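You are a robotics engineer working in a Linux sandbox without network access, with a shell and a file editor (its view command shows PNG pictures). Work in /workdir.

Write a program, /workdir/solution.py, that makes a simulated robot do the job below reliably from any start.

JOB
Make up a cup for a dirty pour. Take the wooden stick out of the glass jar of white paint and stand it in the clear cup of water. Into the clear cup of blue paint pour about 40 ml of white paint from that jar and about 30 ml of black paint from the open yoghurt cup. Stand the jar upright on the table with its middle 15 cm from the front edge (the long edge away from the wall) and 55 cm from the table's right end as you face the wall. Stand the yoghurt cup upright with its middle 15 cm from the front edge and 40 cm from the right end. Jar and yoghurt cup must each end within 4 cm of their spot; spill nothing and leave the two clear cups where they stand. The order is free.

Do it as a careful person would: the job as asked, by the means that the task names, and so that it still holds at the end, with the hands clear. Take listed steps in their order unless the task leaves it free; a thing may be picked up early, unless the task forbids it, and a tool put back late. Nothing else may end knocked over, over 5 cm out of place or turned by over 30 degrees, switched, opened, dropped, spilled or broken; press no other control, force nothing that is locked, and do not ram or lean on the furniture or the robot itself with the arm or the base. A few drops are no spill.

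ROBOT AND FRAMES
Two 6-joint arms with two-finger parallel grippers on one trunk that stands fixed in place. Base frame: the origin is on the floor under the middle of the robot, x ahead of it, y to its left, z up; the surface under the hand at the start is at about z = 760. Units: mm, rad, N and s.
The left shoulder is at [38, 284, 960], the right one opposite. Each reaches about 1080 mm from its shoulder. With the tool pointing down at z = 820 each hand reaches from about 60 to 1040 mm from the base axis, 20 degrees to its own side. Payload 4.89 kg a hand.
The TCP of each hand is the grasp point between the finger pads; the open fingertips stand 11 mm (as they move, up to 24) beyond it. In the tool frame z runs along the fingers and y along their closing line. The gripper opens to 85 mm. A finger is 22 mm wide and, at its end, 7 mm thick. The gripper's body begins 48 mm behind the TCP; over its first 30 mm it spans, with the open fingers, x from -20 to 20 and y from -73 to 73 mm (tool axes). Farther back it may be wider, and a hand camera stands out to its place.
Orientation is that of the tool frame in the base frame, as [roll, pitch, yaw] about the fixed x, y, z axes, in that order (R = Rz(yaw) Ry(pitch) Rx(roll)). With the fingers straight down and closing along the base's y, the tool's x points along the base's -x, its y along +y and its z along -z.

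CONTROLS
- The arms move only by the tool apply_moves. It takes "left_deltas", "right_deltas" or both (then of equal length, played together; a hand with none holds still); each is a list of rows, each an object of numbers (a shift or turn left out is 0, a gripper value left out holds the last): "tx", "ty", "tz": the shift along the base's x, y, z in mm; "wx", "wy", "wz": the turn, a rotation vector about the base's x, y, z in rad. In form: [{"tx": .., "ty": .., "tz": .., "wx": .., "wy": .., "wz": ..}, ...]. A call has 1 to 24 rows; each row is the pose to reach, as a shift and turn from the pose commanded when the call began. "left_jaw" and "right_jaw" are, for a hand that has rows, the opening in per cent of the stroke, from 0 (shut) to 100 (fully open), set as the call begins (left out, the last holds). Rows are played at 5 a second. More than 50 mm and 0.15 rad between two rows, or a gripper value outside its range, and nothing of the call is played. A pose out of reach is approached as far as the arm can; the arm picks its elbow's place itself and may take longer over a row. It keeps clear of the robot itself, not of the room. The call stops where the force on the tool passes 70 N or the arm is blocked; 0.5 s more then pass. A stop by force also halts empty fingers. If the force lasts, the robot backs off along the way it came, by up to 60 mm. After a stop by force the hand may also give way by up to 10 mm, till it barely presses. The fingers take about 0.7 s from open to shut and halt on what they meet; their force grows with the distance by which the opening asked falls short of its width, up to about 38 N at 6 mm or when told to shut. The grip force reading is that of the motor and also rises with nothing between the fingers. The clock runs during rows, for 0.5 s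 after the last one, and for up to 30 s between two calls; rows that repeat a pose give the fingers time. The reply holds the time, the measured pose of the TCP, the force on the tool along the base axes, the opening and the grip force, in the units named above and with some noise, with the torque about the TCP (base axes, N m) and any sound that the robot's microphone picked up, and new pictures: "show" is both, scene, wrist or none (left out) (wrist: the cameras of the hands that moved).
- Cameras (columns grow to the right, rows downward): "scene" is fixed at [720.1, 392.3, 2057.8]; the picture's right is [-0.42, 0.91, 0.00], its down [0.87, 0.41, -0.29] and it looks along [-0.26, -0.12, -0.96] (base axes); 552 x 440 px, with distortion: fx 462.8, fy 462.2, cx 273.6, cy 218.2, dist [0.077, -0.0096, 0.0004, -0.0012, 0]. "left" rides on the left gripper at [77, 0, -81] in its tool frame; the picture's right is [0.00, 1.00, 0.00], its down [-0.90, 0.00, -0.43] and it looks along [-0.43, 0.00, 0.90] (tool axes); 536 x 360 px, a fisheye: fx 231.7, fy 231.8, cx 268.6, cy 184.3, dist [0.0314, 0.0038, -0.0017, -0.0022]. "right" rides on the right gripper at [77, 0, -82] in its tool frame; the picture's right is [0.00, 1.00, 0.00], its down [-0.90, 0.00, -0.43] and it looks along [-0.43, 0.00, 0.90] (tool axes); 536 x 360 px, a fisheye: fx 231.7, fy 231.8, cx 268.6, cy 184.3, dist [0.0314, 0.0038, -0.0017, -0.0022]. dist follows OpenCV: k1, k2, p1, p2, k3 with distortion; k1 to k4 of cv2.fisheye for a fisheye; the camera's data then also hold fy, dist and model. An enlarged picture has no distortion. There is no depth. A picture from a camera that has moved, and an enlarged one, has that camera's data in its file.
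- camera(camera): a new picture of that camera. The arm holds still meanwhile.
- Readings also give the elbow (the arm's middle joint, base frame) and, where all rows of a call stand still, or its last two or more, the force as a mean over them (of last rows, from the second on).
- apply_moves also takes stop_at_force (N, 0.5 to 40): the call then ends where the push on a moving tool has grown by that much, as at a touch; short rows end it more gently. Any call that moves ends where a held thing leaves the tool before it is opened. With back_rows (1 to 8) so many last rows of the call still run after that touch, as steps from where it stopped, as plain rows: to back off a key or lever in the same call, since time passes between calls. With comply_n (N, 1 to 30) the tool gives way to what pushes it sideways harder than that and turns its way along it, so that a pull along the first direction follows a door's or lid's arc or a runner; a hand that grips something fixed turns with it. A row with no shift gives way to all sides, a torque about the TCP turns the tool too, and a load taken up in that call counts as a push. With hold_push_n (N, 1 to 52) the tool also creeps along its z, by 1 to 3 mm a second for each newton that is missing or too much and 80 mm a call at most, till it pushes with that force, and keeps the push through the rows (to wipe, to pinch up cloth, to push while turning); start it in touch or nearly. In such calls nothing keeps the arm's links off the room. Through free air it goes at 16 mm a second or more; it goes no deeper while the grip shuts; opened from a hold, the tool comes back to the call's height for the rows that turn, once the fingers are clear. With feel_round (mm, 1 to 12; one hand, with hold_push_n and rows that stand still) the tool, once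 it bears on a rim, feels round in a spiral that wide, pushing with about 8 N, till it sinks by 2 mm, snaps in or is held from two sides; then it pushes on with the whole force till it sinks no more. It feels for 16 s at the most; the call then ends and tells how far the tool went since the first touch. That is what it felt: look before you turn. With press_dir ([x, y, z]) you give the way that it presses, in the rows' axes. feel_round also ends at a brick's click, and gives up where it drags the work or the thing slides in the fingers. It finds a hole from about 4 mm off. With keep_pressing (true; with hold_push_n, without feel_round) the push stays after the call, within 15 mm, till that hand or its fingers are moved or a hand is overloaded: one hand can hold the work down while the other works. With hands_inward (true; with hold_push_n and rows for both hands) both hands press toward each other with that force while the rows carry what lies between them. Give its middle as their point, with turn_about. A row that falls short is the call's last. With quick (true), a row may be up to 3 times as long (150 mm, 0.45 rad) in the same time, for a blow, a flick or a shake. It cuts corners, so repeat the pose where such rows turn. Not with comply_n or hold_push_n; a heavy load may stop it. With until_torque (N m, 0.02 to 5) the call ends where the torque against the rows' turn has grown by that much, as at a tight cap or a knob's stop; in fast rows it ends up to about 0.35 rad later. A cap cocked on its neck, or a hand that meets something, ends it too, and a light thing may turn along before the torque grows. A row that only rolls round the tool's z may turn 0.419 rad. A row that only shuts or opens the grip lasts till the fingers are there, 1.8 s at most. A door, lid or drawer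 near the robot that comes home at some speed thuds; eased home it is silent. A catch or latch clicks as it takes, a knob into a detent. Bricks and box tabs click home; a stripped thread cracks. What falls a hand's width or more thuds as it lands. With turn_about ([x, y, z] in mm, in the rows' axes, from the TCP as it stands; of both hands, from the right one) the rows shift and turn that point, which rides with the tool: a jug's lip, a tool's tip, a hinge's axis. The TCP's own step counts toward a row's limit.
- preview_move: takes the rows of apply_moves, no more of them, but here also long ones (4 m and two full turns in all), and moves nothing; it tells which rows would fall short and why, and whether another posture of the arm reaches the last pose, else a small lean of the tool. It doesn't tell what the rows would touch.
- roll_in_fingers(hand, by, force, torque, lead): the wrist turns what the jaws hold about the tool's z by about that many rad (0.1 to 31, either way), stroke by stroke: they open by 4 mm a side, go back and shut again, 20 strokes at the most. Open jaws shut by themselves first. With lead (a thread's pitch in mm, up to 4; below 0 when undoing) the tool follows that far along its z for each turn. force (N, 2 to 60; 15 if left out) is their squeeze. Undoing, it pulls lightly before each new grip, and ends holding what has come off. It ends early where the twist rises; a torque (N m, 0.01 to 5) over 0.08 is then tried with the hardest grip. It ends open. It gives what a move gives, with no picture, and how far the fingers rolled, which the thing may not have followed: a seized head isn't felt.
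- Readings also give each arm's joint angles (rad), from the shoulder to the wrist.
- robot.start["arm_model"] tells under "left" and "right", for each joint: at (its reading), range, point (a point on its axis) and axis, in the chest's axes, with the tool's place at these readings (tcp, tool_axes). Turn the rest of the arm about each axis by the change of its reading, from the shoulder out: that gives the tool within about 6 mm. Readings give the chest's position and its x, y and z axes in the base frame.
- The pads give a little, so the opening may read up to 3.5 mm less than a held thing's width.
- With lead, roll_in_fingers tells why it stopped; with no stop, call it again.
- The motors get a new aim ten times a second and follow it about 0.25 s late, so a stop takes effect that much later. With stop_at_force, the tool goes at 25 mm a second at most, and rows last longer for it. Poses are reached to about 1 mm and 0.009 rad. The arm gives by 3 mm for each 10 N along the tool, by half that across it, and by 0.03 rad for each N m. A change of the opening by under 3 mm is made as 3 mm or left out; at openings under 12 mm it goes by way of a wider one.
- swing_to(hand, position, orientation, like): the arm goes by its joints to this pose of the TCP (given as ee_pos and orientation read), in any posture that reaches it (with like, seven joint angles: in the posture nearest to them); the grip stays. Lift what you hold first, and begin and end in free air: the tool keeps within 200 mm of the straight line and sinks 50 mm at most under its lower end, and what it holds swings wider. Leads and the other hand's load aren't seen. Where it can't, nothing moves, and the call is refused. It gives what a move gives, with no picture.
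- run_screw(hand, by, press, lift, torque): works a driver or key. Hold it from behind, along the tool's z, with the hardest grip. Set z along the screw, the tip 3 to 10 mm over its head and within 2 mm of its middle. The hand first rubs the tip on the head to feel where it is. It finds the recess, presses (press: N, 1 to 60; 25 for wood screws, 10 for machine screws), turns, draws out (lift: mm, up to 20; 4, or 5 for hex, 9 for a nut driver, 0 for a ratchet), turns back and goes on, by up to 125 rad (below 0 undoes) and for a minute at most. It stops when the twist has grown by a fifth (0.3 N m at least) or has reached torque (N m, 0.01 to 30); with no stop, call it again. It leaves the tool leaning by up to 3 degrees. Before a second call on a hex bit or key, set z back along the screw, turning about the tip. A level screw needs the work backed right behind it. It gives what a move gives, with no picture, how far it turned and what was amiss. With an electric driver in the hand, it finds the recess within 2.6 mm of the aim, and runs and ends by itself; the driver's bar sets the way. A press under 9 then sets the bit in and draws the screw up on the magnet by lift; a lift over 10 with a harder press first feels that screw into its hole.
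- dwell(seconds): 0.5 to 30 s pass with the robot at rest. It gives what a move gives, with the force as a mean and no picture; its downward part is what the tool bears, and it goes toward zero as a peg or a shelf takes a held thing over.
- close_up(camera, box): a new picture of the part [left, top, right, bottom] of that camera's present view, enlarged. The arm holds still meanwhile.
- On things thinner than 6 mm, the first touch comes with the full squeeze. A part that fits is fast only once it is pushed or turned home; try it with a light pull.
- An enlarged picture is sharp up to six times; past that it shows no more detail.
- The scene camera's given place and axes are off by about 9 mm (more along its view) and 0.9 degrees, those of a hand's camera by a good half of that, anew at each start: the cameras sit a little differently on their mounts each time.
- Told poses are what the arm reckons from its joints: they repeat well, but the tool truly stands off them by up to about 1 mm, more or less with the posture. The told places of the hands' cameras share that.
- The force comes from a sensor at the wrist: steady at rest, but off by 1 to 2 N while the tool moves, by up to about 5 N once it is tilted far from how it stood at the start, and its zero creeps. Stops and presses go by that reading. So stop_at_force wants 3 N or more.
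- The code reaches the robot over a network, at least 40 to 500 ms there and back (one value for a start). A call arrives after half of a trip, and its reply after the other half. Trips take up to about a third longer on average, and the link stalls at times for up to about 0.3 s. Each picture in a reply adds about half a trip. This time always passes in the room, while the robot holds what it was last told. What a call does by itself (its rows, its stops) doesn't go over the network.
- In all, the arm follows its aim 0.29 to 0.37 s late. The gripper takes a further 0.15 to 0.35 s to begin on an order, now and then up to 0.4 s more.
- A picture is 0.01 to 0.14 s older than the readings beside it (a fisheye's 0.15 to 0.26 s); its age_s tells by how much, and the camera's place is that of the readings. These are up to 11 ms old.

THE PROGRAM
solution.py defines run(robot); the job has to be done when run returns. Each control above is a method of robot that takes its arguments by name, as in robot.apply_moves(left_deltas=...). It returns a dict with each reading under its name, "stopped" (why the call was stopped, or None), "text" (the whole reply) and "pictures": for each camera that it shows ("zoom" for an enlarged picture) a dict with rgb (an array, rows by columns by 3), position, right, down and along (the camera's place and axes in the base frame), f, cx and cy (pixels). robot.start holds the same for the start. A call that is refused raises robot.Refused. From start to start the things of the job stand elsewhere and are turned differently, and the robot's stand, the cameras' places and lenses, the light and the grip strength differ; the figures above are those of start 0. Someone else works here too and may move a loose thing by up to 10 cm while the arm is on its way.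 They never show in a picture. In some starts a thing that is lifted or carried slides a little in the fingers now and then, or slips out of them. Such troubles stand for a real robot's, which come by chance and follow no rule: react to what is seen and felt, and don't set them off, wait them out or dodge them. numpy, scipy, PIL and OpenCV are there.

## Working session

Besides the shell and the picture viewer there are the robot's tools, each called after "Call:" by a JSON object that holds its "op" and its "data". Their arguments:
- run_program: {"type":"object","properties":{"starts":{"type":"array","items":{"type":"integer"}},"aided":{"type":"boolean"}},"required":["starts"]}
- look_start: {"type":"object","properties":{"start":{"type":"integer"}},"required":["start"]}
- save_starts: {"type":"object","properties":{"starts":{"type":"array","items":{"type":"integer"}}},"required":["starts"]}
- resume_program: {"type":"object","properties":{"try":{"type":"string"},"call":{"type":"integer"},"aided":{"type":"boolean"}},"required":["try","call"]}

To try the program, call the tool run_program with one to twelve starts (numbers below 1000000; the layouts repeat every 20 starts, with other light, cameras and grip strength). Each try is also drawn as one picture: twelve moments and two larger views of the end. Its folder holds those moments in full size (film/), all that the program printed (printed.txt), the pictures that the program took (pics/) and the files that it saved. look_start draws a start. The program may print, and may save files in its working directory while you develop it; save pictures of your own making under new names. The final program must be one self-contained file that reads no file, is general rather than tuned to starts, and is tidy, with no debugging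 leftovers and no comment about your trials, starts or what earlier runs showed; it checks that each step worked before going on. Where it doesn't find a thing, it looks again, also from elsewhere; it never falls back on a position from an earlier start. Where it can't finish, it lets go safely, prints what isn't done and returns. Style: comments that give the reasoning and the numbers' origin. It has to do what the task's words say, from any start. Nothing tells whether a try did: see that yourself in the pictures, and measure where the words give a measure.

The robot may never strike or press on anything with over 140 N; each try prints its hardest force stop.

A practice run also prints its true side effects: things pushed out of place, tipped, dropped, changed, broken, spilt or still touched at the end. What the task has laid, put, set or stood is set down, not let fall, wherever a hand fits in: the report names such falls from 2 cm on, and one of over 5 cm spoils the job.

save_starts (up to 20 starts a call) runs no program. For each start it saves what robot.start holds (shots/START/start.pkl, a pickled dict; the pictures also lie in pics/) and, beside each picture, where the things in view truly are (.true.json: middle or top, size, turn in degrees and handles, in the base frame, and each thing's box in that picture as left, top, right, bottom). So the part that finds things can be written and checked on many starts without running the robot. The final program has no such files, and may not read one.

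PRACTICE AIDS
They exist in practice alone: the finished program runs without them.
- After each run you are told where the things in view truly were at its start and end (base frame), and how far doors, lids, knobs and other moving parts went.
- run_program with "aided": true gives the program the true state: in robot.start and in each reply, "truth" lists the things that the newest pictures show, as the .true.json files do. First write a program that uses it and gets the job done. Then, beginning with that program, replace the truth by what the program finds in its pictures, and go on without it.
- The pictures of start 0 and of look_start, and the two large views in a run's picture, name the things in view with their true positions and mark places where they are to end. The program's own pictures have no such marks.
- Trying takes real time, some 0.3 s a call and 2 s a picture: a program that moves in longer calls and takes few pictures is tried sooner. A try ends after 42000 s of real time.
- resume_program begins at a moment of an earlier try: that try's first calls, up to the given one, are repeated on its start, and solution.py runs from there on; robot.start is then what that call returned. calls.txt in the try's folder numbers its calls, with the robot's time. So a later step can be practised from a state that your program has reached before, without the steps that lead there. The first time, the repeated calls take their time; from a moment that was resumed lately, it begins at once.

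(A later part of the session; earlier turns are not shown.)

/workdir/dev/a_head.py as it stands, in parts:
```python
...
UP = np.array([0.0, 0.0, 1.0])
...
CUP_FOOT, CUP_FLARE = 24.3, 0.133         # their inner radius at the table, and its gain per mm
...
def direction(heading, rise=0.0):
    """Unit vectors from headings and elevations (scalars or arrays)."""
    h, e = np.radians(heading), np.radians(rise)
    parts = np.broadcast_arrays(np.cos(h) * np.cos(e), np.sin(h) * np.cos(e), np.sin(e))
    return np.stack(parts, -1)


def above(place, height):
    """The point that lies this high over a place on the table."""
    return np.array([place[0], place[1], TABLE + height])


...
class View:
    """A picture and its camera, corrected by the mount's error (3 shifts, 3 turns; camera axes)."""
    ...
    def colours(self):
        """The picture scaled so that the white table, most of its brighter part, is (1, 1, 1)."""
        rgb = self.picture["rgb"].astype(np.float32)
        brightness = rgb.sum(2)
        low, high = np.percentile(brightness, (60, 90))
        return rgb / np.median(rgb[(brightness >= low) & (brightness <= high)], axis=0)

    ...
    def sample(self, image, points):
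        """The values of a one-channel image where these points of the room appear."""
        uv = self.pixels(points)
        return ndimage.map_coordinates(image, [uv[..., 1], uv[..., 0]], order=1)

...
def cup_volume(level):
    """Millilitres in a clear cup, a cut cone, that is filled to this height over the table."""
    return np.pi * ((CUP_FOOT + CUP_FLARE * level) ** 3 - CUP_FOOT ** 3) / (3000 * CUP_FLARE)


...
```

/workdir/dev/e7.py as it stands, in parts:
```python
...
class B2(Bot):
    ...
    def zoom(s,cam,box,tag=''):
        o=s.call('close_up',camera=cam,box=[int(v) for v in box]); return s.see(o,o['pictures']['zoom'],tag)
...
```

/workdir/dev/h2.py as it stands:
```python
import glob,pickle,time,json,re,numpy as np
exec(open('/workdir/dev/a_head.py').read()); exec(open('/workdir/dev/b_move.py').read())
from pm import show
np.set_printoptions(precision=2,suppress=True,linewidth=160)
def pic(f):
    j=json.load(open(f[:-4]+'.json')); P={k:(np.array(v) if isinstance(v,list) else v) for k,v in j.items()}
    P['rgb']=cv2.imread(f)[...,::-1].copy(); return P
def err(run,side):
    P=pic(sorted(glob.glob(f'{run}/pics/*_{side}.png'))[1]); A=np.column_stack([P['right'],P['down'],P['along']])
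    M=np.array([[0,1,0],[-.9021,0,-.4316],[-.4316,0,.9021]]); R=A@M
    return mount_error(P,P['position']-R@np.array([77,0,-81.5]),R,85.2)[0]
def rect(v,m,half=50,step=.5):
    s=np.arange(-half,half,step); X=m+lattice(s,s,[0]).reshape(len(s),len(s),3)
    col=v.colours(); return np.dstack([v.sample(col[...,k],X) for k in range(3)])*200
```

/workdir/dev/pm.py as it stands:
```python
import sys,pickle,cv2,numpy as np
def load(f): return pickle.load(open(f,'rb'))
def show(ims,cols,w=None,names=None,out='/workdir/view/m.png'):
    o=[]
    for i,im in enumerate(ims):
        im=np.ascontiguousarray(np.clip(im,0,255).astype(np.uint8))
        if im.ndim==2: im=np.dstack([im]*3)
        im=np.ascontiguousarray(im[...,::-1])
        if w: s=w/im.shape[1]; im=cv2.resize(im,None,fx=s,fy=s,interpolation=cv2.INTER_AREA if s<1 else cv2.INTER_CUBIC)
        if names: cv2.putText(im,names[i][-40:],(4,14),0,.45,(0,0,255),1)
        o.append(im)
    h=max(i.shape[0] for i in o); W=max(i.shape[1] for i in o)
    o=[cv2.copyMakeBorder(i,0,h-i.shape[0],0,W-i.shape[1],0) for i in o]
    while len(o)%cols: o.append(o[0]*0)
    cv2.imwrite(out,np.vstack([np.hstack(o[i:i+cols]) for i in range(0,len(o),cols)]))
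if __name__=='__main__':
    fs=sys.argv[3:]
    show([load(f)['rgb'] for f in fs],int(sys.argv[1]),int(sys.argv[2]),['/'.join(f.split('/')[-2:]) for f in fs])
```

```bash
cd /workdir && for s in 12 13 14 15; do echo "=== $s"; sed -n '/^close jar/,$p' runs/011_start$s/printed.txt | grep -E '^(  |level|hold|grip|ready|at |touch|pour|stick)' | sed 's/ F \[.*//' | cut -c1-100 | awk '{print}' | sed -n '1,62p' | awk '/^close yog/{exit} {print}' | head -48; done
```

```text
=== 12
stick [ -3.7 -20.6 262.   57.9  46.9] 0.97
grip 1.5 26.6
stick length 141.79999999999995
stick [ -6.1 -31.9 260.5  54.6  45.8] 1.07
at [-0.4 -0.7 -1.2] 0.54
grip 64.5 32.7
pour 65 110
hold [-0.9 -2.6 -2.6] 0.61 63.6
hold [-0.9 -2.9 -3.5] 0.61 63.3
ready [-0.1 -1. ] 0.9
level 31.599999999999927
  t 144.1 tilt 76.5 level 32.30 ml 1.8 flow 1.6 op 63.3
  t 145.4 tilt 78.0 level 32.70 ml 2.8 flow 0.8 op 63.3
  t 146.6 tilt 79.5 level 36.20 ml 12.0 flow 7.6 op 63.3
  t 147.7 tilt 80.9 level 37.30 ml 14.9 flow 2.7 op 63.3
  t 148.9 tilt 82.4 level 39.80 ml 21.7 flow 5.7 op 63.3
  t 150.0 tilt 83.1 level 41.60 ml 26.7 flow 4.5 op 63.3
  t 151.2 tilt 83.4 level 43.30 ml 31.5 flow 4.0 op 63.3
  t 152.3 tilt 83.4 level 43.70 ml 32.7 flow 1.0 op 63.3
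  t 153.5 tilt 84.2 level 43.00 ml 30.7 flow 0.0 op 63.3
  t 154.6 tilt 85.7 level 45.10 ml 36.7 flow 5.5 op 63.3
  after (157.2, np.float64(40.73395163356322))
  after (158.4, np.float64(40.4421292944899))
  settled 46.200000000002014 39.85924841542257
hold [-0.4 -0.2 -0.9] 0.61 63.3
touch True [-0.5  0.3  8.3]
at [-0.1  0.5  0.4] 0.77
grip 61.5 13.6
pour 65 110
hold [ 0.9 -0.3 -2.6] 0.77 61.2
hold [-0.2  0.2  0.3] 0.77 61.2
ready [-0.4 -1. ] 0.81
level 46.49999999999987
  t 252.9 tilt 60.0 level 48.60 ml 6.2 flow 8.5 op 61.2
  t 254.0 tilt 60.7 level 49.10 ml 7.7 flow 1.4 op 61.2
  t 255.2 tilt 62.2 level 50.10 ml 10.7 flow 2.5 op 61.2
  t 256.3 tilt 63.7 level 50.50 ml 11.9 flow 1.1 op 61.2
  t 257.5 tilt 65.2 level 51.50 ml 14.9 flow 2.5 op 61.2
  t 258.6 tilt 66.7 level 52.40 ml 17.7 flow 2.5 op 61.2
  t 259.8 tilt 68.2 level 52.80 ml 18.9 flow 1.0 op 61.5
  t 260.9 tilt 69.7 level 53.50 ml 21.1 flow 2.0 op 61.5
  t 262.1 tilt 70.9 level 54.00 ml 22.6 flow 1.3 op 61.5
  t 263.2 tilt 72.2 level 55.00 ml 25.7 flow 2.8 op 61.5
  after (265.5, np.float64(27.005510564198303))
  after (267.0, np.float64(26.69058042641298))
  settled 55.300000000001404 26.69058042641315
hold [0.1 0.5 0.6] 0.77 61.5
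touch True [ 0.4  0.6 -1.2]
=== 13
stick [ -3.6 -21.8 262.1  58.7  46.2] 0.99
grip 1.5 37.8
stick length 139.70000000000005
stick [ -5.7 -32.2 261.6  55.2  46.3] 1.05
at [-0.2 -1.1 -0.7] 0.54
grip 64.4 44.7
pour 65 110
hold [ 0.2 -0.3 -1.1] 0.56 64.4
hold [-0.1 -0.4  0.4] 0.52 64.4
ready [ 0.3 -0.5] 0.76
level 34.69999999999992
  t 124.8 tilt 67.5 level 36.10 ml 3.7 flow 7.3 op 64.4
  t 125.8 tilt 69.0 level 37.70 ml 8.0 flow 4.3 op 64.4
  t 126.7 tilt 70.5 level 38.80 ml 11.0 flow 3.3 op 64.4
  t 127.6 tilt 72.0 level 42.20 ml 20.4 flow 10.5 op 64.4
  t 128.6 tilt 72.0 level 43.80 ml 24.9 flow 4.5 op 64.4
  t 129.5 tilt 72.6 level 45.00 ml 28.4 flow 3.8 op 64.4
  t 130.4 tilt 72.9 level 46.10 ml 31.5 flow 3.5 op 64.4
  t 131.4 tilt 72.9 level 47.20 ml 34.8 flow 3.2 op 64.4
  after (133.5, np.float64(35.93382804590691))
  after (134.7, np.float64(35.344822547867224))
  settled 47.40000000000163 35.344822547867395
hold [0.2 0.1 0.6] 0.47 64.4
touch True [ 0.3  0.5 -0.3]
at [ 0.5 -0.7 -0.2] 0.77
grip 61.4 16.5
pour 65 110
hold [ 0.6  0.1 -2.5] 0.77 61.4
hold [ 0.   0.2 -0.4] 0.77 61.4
ready [ 0.  -0.2] 0.78
level 47.99999999999987
  t 219.2 tilt 57.0 level 50.70 ml 8.1 flow 9.0 op 61.4
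  t 220.1 tilt 57.0 level 52.60 ml 13.9 flow 6.4 op 61.4
  t 221.1 tilt 57.0 level 52.80 ml 14.5 flow 0.6 op 61.4
  t 222.0 tilt 58.5 level 53.60 ml 17.0 flow 2.7 op 61.4
  t 222.9 tilt 60.0 level 54.10 ml 18.5 flow 1.7 op 61.4
  t 223.8 tilt 61.5 level 53.90 ml 17.9 flow 0.0 op 61.4
  t 224.8 tilt 63.0 level 55.00 ml 21.3 flow 3.4 op 61.4
  t 225.7 tilt 63.0 level 55.20 ml 22.0 flow 0.7 op 61.4
  t 226.6 tilt 64.5 level 56.30 ml 25.4 flow 3.9 op 61.4
  after (228.4, np.float64(25.761418388175997))
  after (229.5, np.float64(25.761418388176168))
  settled 56.40000000000127 25.761418388176338
hold [0.3 0.2 0.6] 0.77 61.4
touch True [ 0.2  0.  -1.8]
=== 14
stick [ -3.3 -21.3 261.4  58.4  45.8] 0.96
grip 1.7 16.7
stick length 139.5
stick [ -4.4 -31.8 261.2  54.8  45.2] 1.04
at [ 0.3  0.7 -1.4] 0.56
grip 64.4 23.8
pour 65 110
hold [-0.4 -0.1 -3. ] 0.54 64.1
hold [-0.8 -0.5 -0.7] 0.53 64.1
ready [0.3 0.7] 0.69
level 34.599999999999916
  t 134.5 tilt 63.0 level 35.10 ml 1.3 flow 1.0 op 64.1
  t 136.8 tilt 66.0 level 37.90 ml 8.8 flow 8.0 op 64.1
  t 137.9 tilt 67.5 level 39.90 ml 14.3 flow 5.0 op 64.1
  t 139.1 tilt 69.0 level 42.60 ml 21.8 flow 6.3 op 64.1
  t 140.2 tilt 69.4 level 44.00 ml 25.8 flow 3.6 op 64.1
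  t 141.4 tilt 70.3 level 45.50 ml 30.1 flow 3.6 op 64.1
  t 142.5 tilt 70.4 level 46.70 ml 33.6 flow 3.2 op 64.1
  t 143.7 tilt 70.4 level 47.60 ml 36.2 flow 2.2 op 64.1
  after (145.8, np.float64(38.2659586191684))
  after (147.1, np.float64(37.67336564467399))
  settled 48.000000000001556 37.37745400226295
hold [-0.1 -0.2 -1.9] 0.46 64.1
touch True [-0.1  0.  -3.3]
at [-0.3  1.3 -1.5] 0.77
grip 62.4 8.5
pour 65 110
hold [ 0.5  1.5 -2.3] 0.77 62.4
hold [-0.2 -0.1 -0.5] 0.77 62.4
ready [1.4 1.3] 0.77
level 48.19999999999987
  t 236.1 tilt 52.5 level 49.50 ml 3.9 flow 3.2 op 62.4
  t 237.2 tilt 54.0 level 49.50 ml 3.9 flow 0.0 op 62.4
  t 238.4 tilt 55.5 level 50.40 ml 6.6 flow 2.3 op 62.4
  t 239.5 tilt 57.0 level 50.80 ml 7.8 flow 1.1 op 62.4
  t 240.6 tilt 58.5 level 51.90 ml 11.1 flow 3.0 op 62.4
  t 241.8 tilt 60.0 level 52.80 ml 13.9 flow 2.3 op 62.4
  t 242.9 tilt 61.5 level 53.10 ml 14.8 flow 0.8 op 62.4
  t 244.1 tilt 63.0 level 54.30 ml 18.6 flow 3.1 op 62.4
  t 245.2 tilt 64.1 level 55.40 ml 22.0 flow 3.1 op 62.4
  t 246.3 tilt 64.2 level 55.70 ml 23.0 flow 0.9 op 62.4
  t 247.5 tilt 65.6 level 55.90 ml 23.6 flow 0.5 op 62.4
  t 248.6 tilt 67.1 level 57.00 ml 27.1 flow 3.2 op 62.4
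  after (250.8, np.float64(27.080412453082076))
  after (252.1, np.float64(27.08041245308216))
  settled 57.00000000000127 27.08041245308233
hold [0.3 0.3 1.2] 0.77 62.4
touch True [ 0.5  0.6 -2.2]
=== 15
stick [ -3.6 -21.4 262.2  58.4  46.3] 0.95
grip 1.5 27.9
stick length 138.79999999999995
stick [ -4.5 -32.3 260.2  54.5  45.5] 1.0
at [ 1.   0.1 -2. ] 0.52
grip 64.5 34.6
pour 65 110
hold [-0.6  0.2 -1.1] 0.52 64.5
hold [-0.3 -0.4  0. ] 0.54 64.5
ready [-0.2 -0.8] 0.56
level 33.09999999999992
  t 186.9 tilt 70.5 level 36.20 ml 8.1 flow 3.9 op 64.5
  t 188.8 tilt 72.0 level 38.90 ml 15.4 flow 3.8 op 64.5
  t 190.7 tilt 73.5 level 42.00 ml 24.0 flow 4.5 op 64.5
  t 192.8 tilt 74.3 level 41.30 ml 22.0 flow 0.0 op 64.5
  t 194.8 tilt 75.8 level 44.90 ml 32.2 flow 5.1 op 64.5
  t 196.8 tilt 75.8 level 46.30 ml 36.3 flow 2.0 op 64.5
  after (200.7, np.float64(33.3936164384436))
  after (202.9, np.float64(32.81632167418819))
  settled 45.10000000000163 32.81632167418837
  t 214.2 tilt 74.9 level 45.30 ml 33.4 flow 0.1 op 64.5
  t 216.2 tilt 76.0 level 47.70 ml 40.4 flow 3.5 op 64.5
  after (220.3, np.float64(40.99101477899215))
  after (222.4, np.float64(41.28667000637034))
  settled 47.90000000000188 40.99101477899245
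hold [ 0.5 -0.7 -3.4] 0.45 64.5
touch True [ 0.2  0.4 -4.3]
at [ 0.4  0.2 -3.3] 0.77
grip 61.5 10.3
pour 65 110
hold [-0.6  0.2 -4.1] 0.77 61.5
hold [-0.1 -0.4  0.5] 0.77 61.5
ready [-0.2 -0.8] 0.67
level 48.499999999999865
  t 352.1 tilt 57.0 level 54.30 ml 17.7 flow 8.8 op 61.5
  t 354.0 tilt 57.0 level 53.50 ml 15.2 flow 0.0 op 61.5
  t 356.2 tilt 58.5 level 55.50 ml 21.4 flow 2.8 op 61.5
  t 358.2 tilt 58.9 level 56.50 ml 24.6 flow 1.6 op 61.5
  t 360.1 tilt 59.4 level 56.70 ml 25.2 flow 0.3 op 61.5
  t 362.3 tilt 60.6 level 56.80 ml 25.6 flow 0.1 op 61.5
  t 364.2 tilt 61.8 level 57.20 ml 26.8 flow 0.7 op 61.5
  t 366.1 tilt 62.2 level 57.90 ml 29.1 flow 1.2 op 61.5
  after (369.8, np.float64(29.074969204924216))
  after (371.9, np.float64(29.074969204924386))
  settled 57.900000000001235 29.074969204924557
hold [ 0.2  0.7 -0.1] 0.77 61.5
touch True [-0.6  0.2 -3. ]
```

View /workdir/runs/011_start12/film.png

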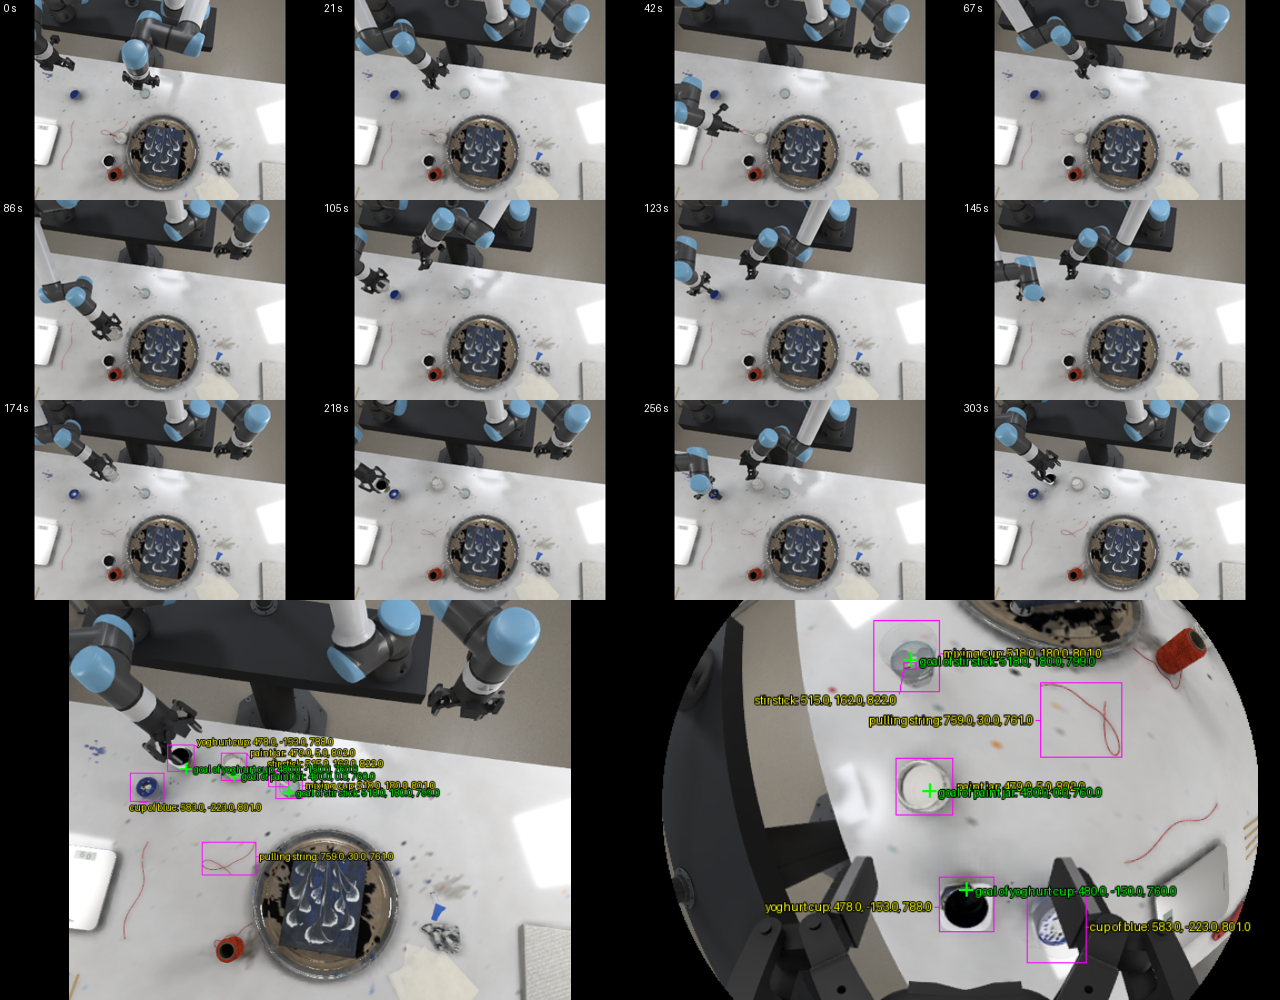

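```bash
cd /workdir && ls runs/011_start15/pics/*zoom.png | xargs -n1 basename | tr '\n' ' ' && cat dev/mont.py && grep -n "close_up" runs/011_start15/calls.txt | awk '{print $1,$2,$3,$4}' | tr '\n' ';' | cut -c1-2500
```

```text
085_zoom.png 087_zoom.png 088_zoom.png 089_zoom.png 092_zoom.png 094_zoom.png 097_zoom.png 099_zoom.png 101_zoom.png 104_zoom.png 106_zoom.png 108_zoom.png 110_zoom.png 113_zoom.png 115_zoom.png 117_zoom.png 119_zoom.png 121_zoom.png 124_zoom.png 126_zoom.png 128_zoom.png 130_zoom.png 133_zoom.png 135_zoom.png 137_zoom.png 139_zoom.png 141_zoom.png 144_zoom.png 146_zoom.png 148_zoom.png 150_zoom.png 152_zoom.png 155_zoom.png 157_zoom.png 159_zoom.png 161_zoom.png 163_zoom.png 166_zoom.png 169_zoom.png 173_zoom.png 175_zoom.png 177_zoom.png 179_zoom.png 183_zoom.png 230_zoom.png 231_zoom.png 233_zoom.png 234_zoom.png 237_zoom.png 239_zoom.png 241_zoom.png 243_zoom.png 245_zoom.png 247_zoom.png 249_zoom.png 252_zoom.png 254_zoom.png 256_zoom.png 258_zoom.png 260_zoom.png 262_zoom.png 264_zoom.png 266_zoom.png 268_zoom.png 271_zoom.png 273_zoom.png 275_zoom.png 277_zoom.png 279_zoom.png 281_zoom.png 283_zoom.png 285_zoom.png 287_zoom.png 290_zoom.png 292_zoom.png 295_zoom.png import sys,cv2,numpy as np
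def mont(files,out,cols=3,w=540):
    ims=[]
    for f in files:
        im=cv2.imread(f); s=w/im.shape[1]
        im=cv2.resize(im,None,fx=s,fy=s,interpolation=cv2.INTER_AREA if s<1 else cv2.INTER_CUBIC)[:,:w]
        cv2.putText(im,'/'.join(f.split('/')[-2:])[-40:],(4,14),0,.45,(0,0,255),1); ims.append(im)
    h=max(i.shape[0] for i in ims)
    ims=[cv2.copyMakeBorder(i,0,h-i.shape[0],0,w-i.shape[1],0) for i in ims]
    while len(ims)%cols: ims.append(ims[0]*0)
    cv2.imwrite(out,np.vstack([np.hstack(ims[i:i+cols]) for i in range(0,len(ims),cols)]))
if __name__=='__main__':
    mont(sys.argv[3:],'/workdir/view/m.png',int(sys.argv[1]),int(sys.argv[2]))
67:67 131.0 s close_up;68:68 131.7 s close_up;69:69 132.3 s close_up;70:70 133.0 s close_up;73:73 136.3 s close_up;75:75 138.3 s close_up;77:77 140.3 s close_up;79:79 142.2 s close_up;81:81 144.1 s close_up;83:83 146.0 s close_up;85:85 147.9 s close_up;87:87 150.0 s close_up;89:89 152.0 s close_up;91:91 153.9 s close_up;93:93 156.0 s close_up;95:95 158.0 s close_up;97:97 159.8 s close_up;99:99 161.8 s close_up;101:101 163.8 s close_up;103:103 165.8 s close_up;105:105 167.7 s close_up;107:107 169.6 s close_up;109:109 171.5 s close_up;111:111 173.3 s close_up;113:113 175.3 s close_up;115:115 177.4 s close_up;117:117 179.5 s close_up;119:119 181.4 s close_up;121:121 183.3 s close_up;123:123 185.4 s close_up;125:125 187.3 s close_up;127:127 189.3 s close_up;129:129 191.3 s close_up;131:131 193.3 s close_up;133:133 195.2 s close_up;135:135 197.2 s close_up;137:137 201.1 s close_up;139:139 203.3 s close_up;142:142 208.6 s close_up;145:145 214.7 s close_up;147:147 216.6 s close_up;149:149 220.7 s close_up;151:151 222.8 s close_up;154:154 228.1 s close_up;196:196 313.3 s close_up;197:197 314.1 s close_up;198:198 314.8 s close_up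;199:199 315.4 s close_up;202:202 318.8 s close_up;204:204 320.7 s close_up;206:206 322.6 s close_up;208:208 324.5 s close_up;210:210 326.5 s close_up;212:212 328.6 s close_up;214:214 330.6 s close_up;216:216 332.7 s close_up;218:218 334.7 s close_up;220:220 336.7 s close_up;222:222 338.6 s close_up;224:224 340.7 s close_up;226:226 342.8 s close_up;228:228 344.8 s close_up;230:230 346.8 s close_up;232:232 348.7 s close_up;234:234 350.6 s close_up;236:236 352.5 s close_up;238:238 354.6 s close_up;240:240 356.7 s close_up;242:242 358.6 s close_up;244:244 360.7 s close_up;246:246 362.7 s close_up;248:248 364.6 s close_up;250:250 366.5 s close_up;252:252 370.2 s close_up;254:254 372.3 s close_up;257:257 377.4 s close_up;
```

```bash
cd /workdir && P=runs/011_start15/pics && python3 dev/mont.py 5 300 $(for n in 085 146 148 150 152 155 157 159 161 169 175 183 230 268 271 273 275 277 283 295; do echo $P/${n}_zoom.png; done)
```

```text
(no output)
```

View /workdir/view/m.png

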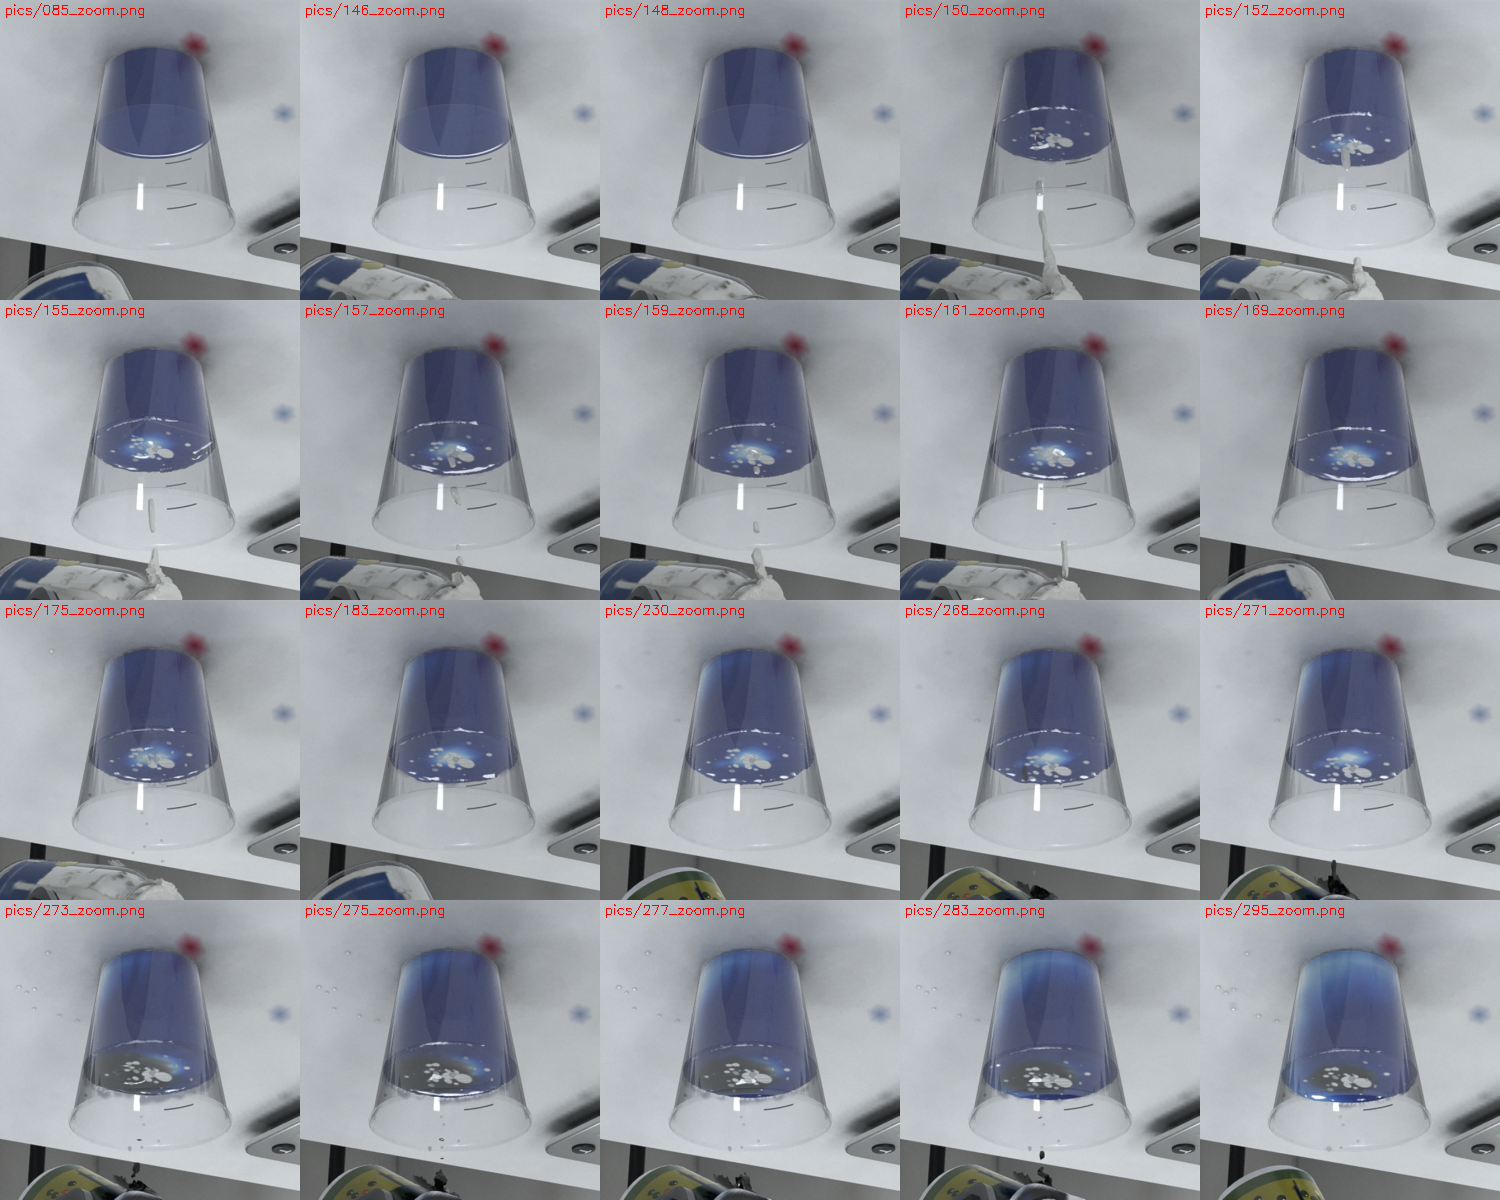

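```bash
cd /workdir && python3 dev/mont.py 3 520 runs/011_start15/pics/{175,273,295}_zoom.png $(for s in 12 13 14; do ls runs/011_start$s/pics/*zoom.png | tail -1; done)
```

```text
(no output)
```

View /workdir/view/m.png

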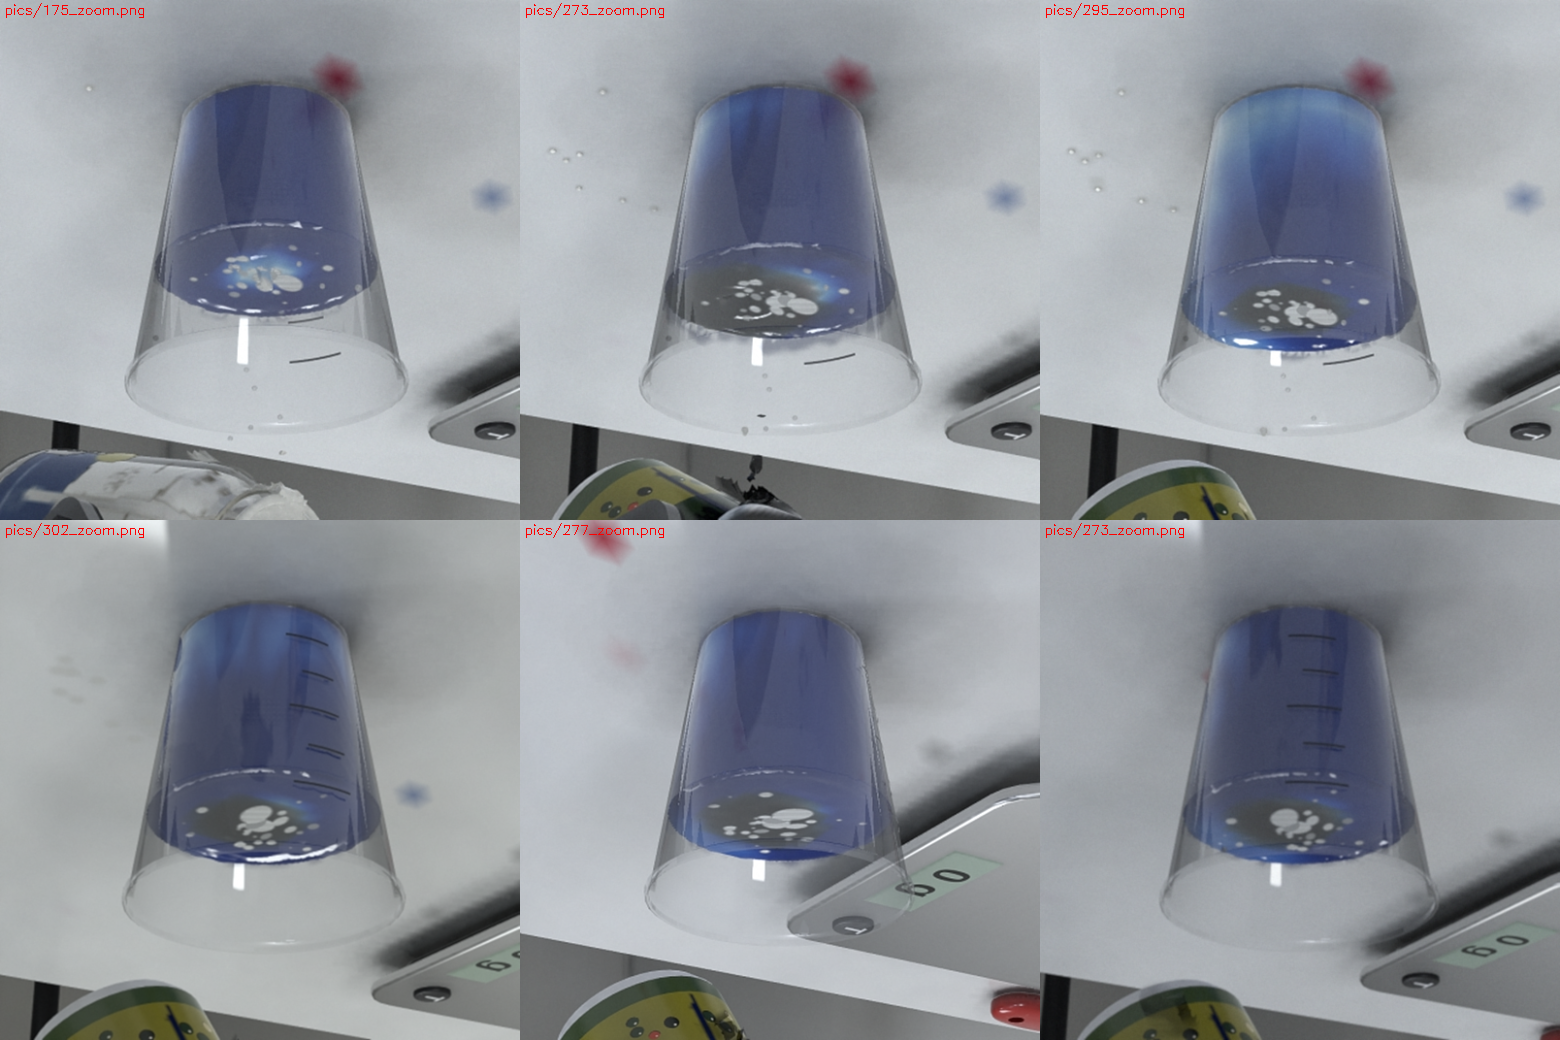

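```bash
cd /workdir/dev && cat > t12.py <<'EOF'
from h2 import *
ims=[]
for s,c in ((14,(609,-220)),(12,(583,-223)),(15,(546,-280))):
    run=f'/workdir/runs/011_start{s}'; e=err(run,'left')
    for f in (sorted(glob.glob(run+'/pics/*zoom.png'))[k] for k in (0,-1)):
        v=View(pic(f),e); c=np.array(c,float)
        sight=v.position[:2]-c; h0=np.degrees(np.arctan2(sight[1],sight[0]))
        way=direction(h0+np.linspace(-180,180,361)); lv=np.arange(84,-2,-.2)
        W=above(c,0)+way[None]*(CUP_FOOT+.6+CUP_FLARE*lv)[:,None,None]+lv[:,None,None]*UP
        col=v.colours(); im=np.dstack([v.sample(col[...,k],W) for k in range(3)])*220
        g=im.mean(2); d=ndimage.gaussian_filter1d(g,8,axis=0)-ndimage.gaussian_filter1d(g,1,axis=0)
        d=ndimage.uniform_filter1d(d,15,axis=1)/ (ndimage.gaussian_filter1d(g,8,axis=0)+1)
        im=np.ascontiguousarray(np.clip(im,0,255).astype(np.uint8))
        for L in range(0,90,10): y=int((84-L)/.2); cv2.line(im,(0,y),(12,y),(255,0,0),1); cv2.putText(im,str(L),(14,y+4),0,.4,(255,0,0),1)
        ims.append(im)
        if s==14:
            from scipy.signal import find_peaks
            p=d[:,185:215].mean(1); i,_=find_peaks(p,height=.05); print(s,lv[i],cup_volume(lv[i]),np.diff(cup_volume(lv[i])))
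show(ims,3,w=500)
EOF
python3 t12.py
```

```text
14 [3.2] [6.04] []
14 [78.8 68.4 60.6 56.8  3.8] [218.29 180.32 153.83 141.52   7.2 ] [ -37.97  -26.49  -12.31 -134.32]
```

View /workdir/view/m.png

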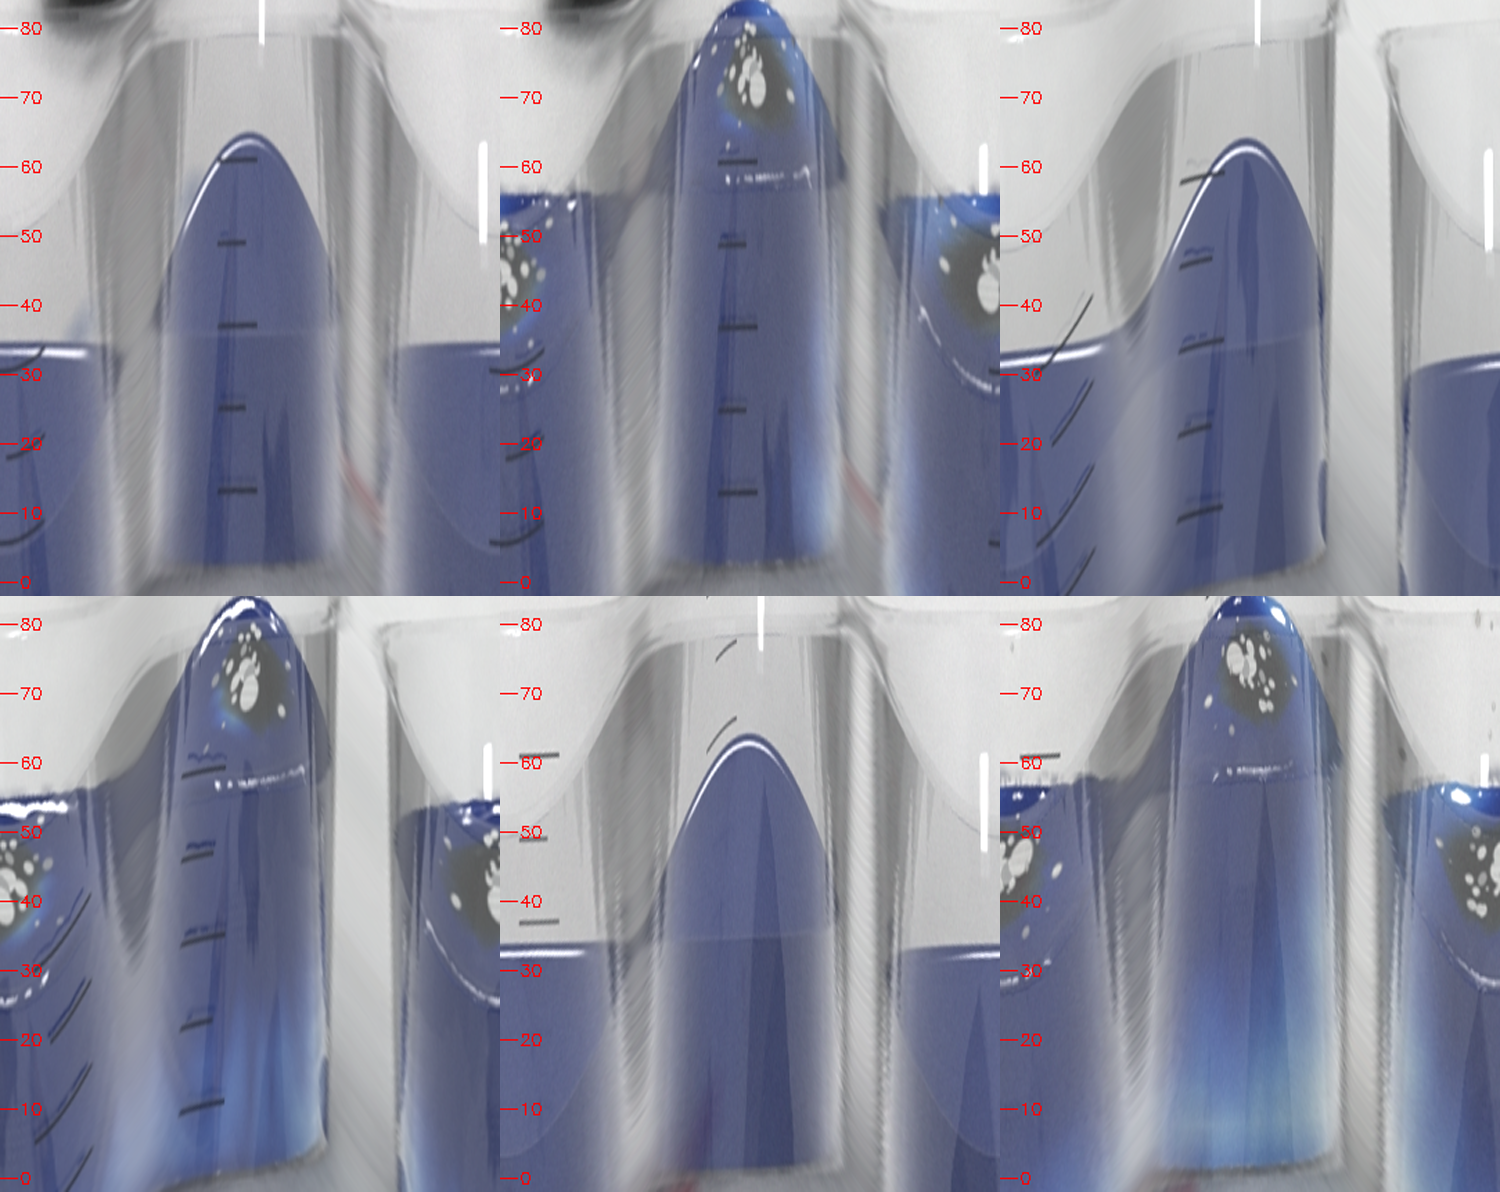

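```bash
cd /workdir/dev && cat > t13.py <<'EOF'
from h2 import *
import sys
s=int(sys.argv[1]); run=f'/workdir/runs/011_start{s}'; e=err(run,'right')
fs=sorted(glob.glob(run+'/pics/*_right.png'))
for f in fs[1:]:
    v=View(pic(f),e); print(f[-13:-10],v.position.round(),v.axes[:,2].round(2),end=' | ')
EOF
python3 t13.py 14; python3 - <<'EOF'
import json,glob
f=sorted(glob.glob('/workdir/shots/0/**/*.true.json',recursive=True))[0]
j=json.load(open(f)); 
for k in (j.items() if isinstance(j,dict) else j):
    s=str(k)
    if any(w in s for w in ('jar','cup','stick')): print(s[:300])
EOF
```

```text
004 [ 419. -329. 1157.] [-0.01  0.   -1.  ] | 008 [ 619. -280. 1128.] [-0.  0. -1.] | 011 [ 848. -220. 1127.] [-0.  0. -1.] | 013 [ 809.   10. 1128.] [-0.  0. -1.] | 016 [ 538.  119. 1128.] [ 0.01  0.   -1.  ] | 018 [ 452.  144. 1048.] [-0.    0.01 -1.  ] | 020 [ 552.  145. 1048.] [ 0.  0. -1.] | 023 [ 727.   48. 1048.] [ 0.    0.01 -1.  ] | 025 [ 828.   50. 1048.] [ 0. -0. -1.] | 028 [ 697.  -20. 1011.] [ 0.49  0.41 -0.77] | 035 [ 440.  197. 1090.] [ 0.42 -0.06 -0.91] | 048 [ 452.  146. 1048.] [ 0.  0. -1.] | 050 [ 552.  146. 1048.] [ 0.  0. -1.] | 052 [ 726.   49. 1048.] [ 0.01  0.01 -1.  ] | 055 [ 827.   50. 1048.] [ 0. -0. -1.] | 059 [750.  39. 999.] [ 0.17  0.21 -0.96] | 062 [793.  88. 923.] [ 0.17  0.21 -0.96] | 069 [ 563. -321. 1053.] [ 0.11  0.25 -0.96] | 070 [ 563. -321. 1053.] [ 0.11  0.25 -0.96] | 075 [ 620. -197. 1011.] [-0.1  -0.23 -0.97] | 076 [ 620. -197. 1012.] [-0.1  -0.23 -0.97] | 166 [ 480.   -0. 1057.] [ 0.09  0.26 -0.96] | 175 [ 414.  -42. 1048.] [ 0.01  0.01 -1.  ] | 177 [ 514.  -40. 1047.] [-0.  0. -1.] | 179 [ 854.   10. 1048.] [ 0.01  0.   -1.  ] | 181 [ 954.   11. 1048.] [ 0.  0. -1.] | 186 [887.   4. 995.] [ 0.16  0.22 -0.96] | 188 [926.  57. 920.] [ 0.15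  0.22 -0.96] | 195 [ 566. -312. 1050.] [ 0.11  0.24 -0.96] | 196 [ 566. -312. 1050.] [ 0.11  0.24 -0.96] | 201 [ 623. -190. 1003.] [-0.1  -0.22 -0.97] | 202 [ 623. -190. 1004.] [-0.1  -0.22 -0.97] | 280 [ 481. -144. 1053.] [ 0.09  0.25 -0.96] | 288 [ 413. -191. 1048.] [ 0.01  0.01 -1.  ] | 290 [ 513. -190. 1048.] [ 0.    0.01 -1.  ] | 292 [ 414.  -40. 1048.] [ 0.  0. -1.] | 294 [ 515.  -39. 1048.] [-0.  0. -1.] | ('things', [{'name': 'stir stick', 'centre': [741.0, 80.0, 824.0], 'size': [140.0, 8.0, 2.0], 'yaw': -99.0, 'tilt': 58, 'foot_top_z': [764.0, 884.0], 'box': [189, 218, 219, 237]}, {'name': 'mixing cup', 'centre': [494.0, 199.0, 801.0], 'size': [75.0, 73.0, 81.0], 'yaw': 76.0, 'tilt': 0, 'foot_top_z'
```

```bash
cd /workdir/dev && cat > t13.py <<'EOF'
from h2 import *
run='/workdir/runs/011_start14'; e=err(run,'right')
ims=[]
for n,c,h in (('062',(793,89),84),('069',None,0),('166',None,0),('188',(922,52),56),('195',None,0),('280',None,0)):
    im=pic(f'{run}/pics/{n}_right.png')['rgb'][60:330,135:405]; ims.append(im)
show(ims,3,w=500)
EOF
python3 t13.py
```

```text
(no output)
```

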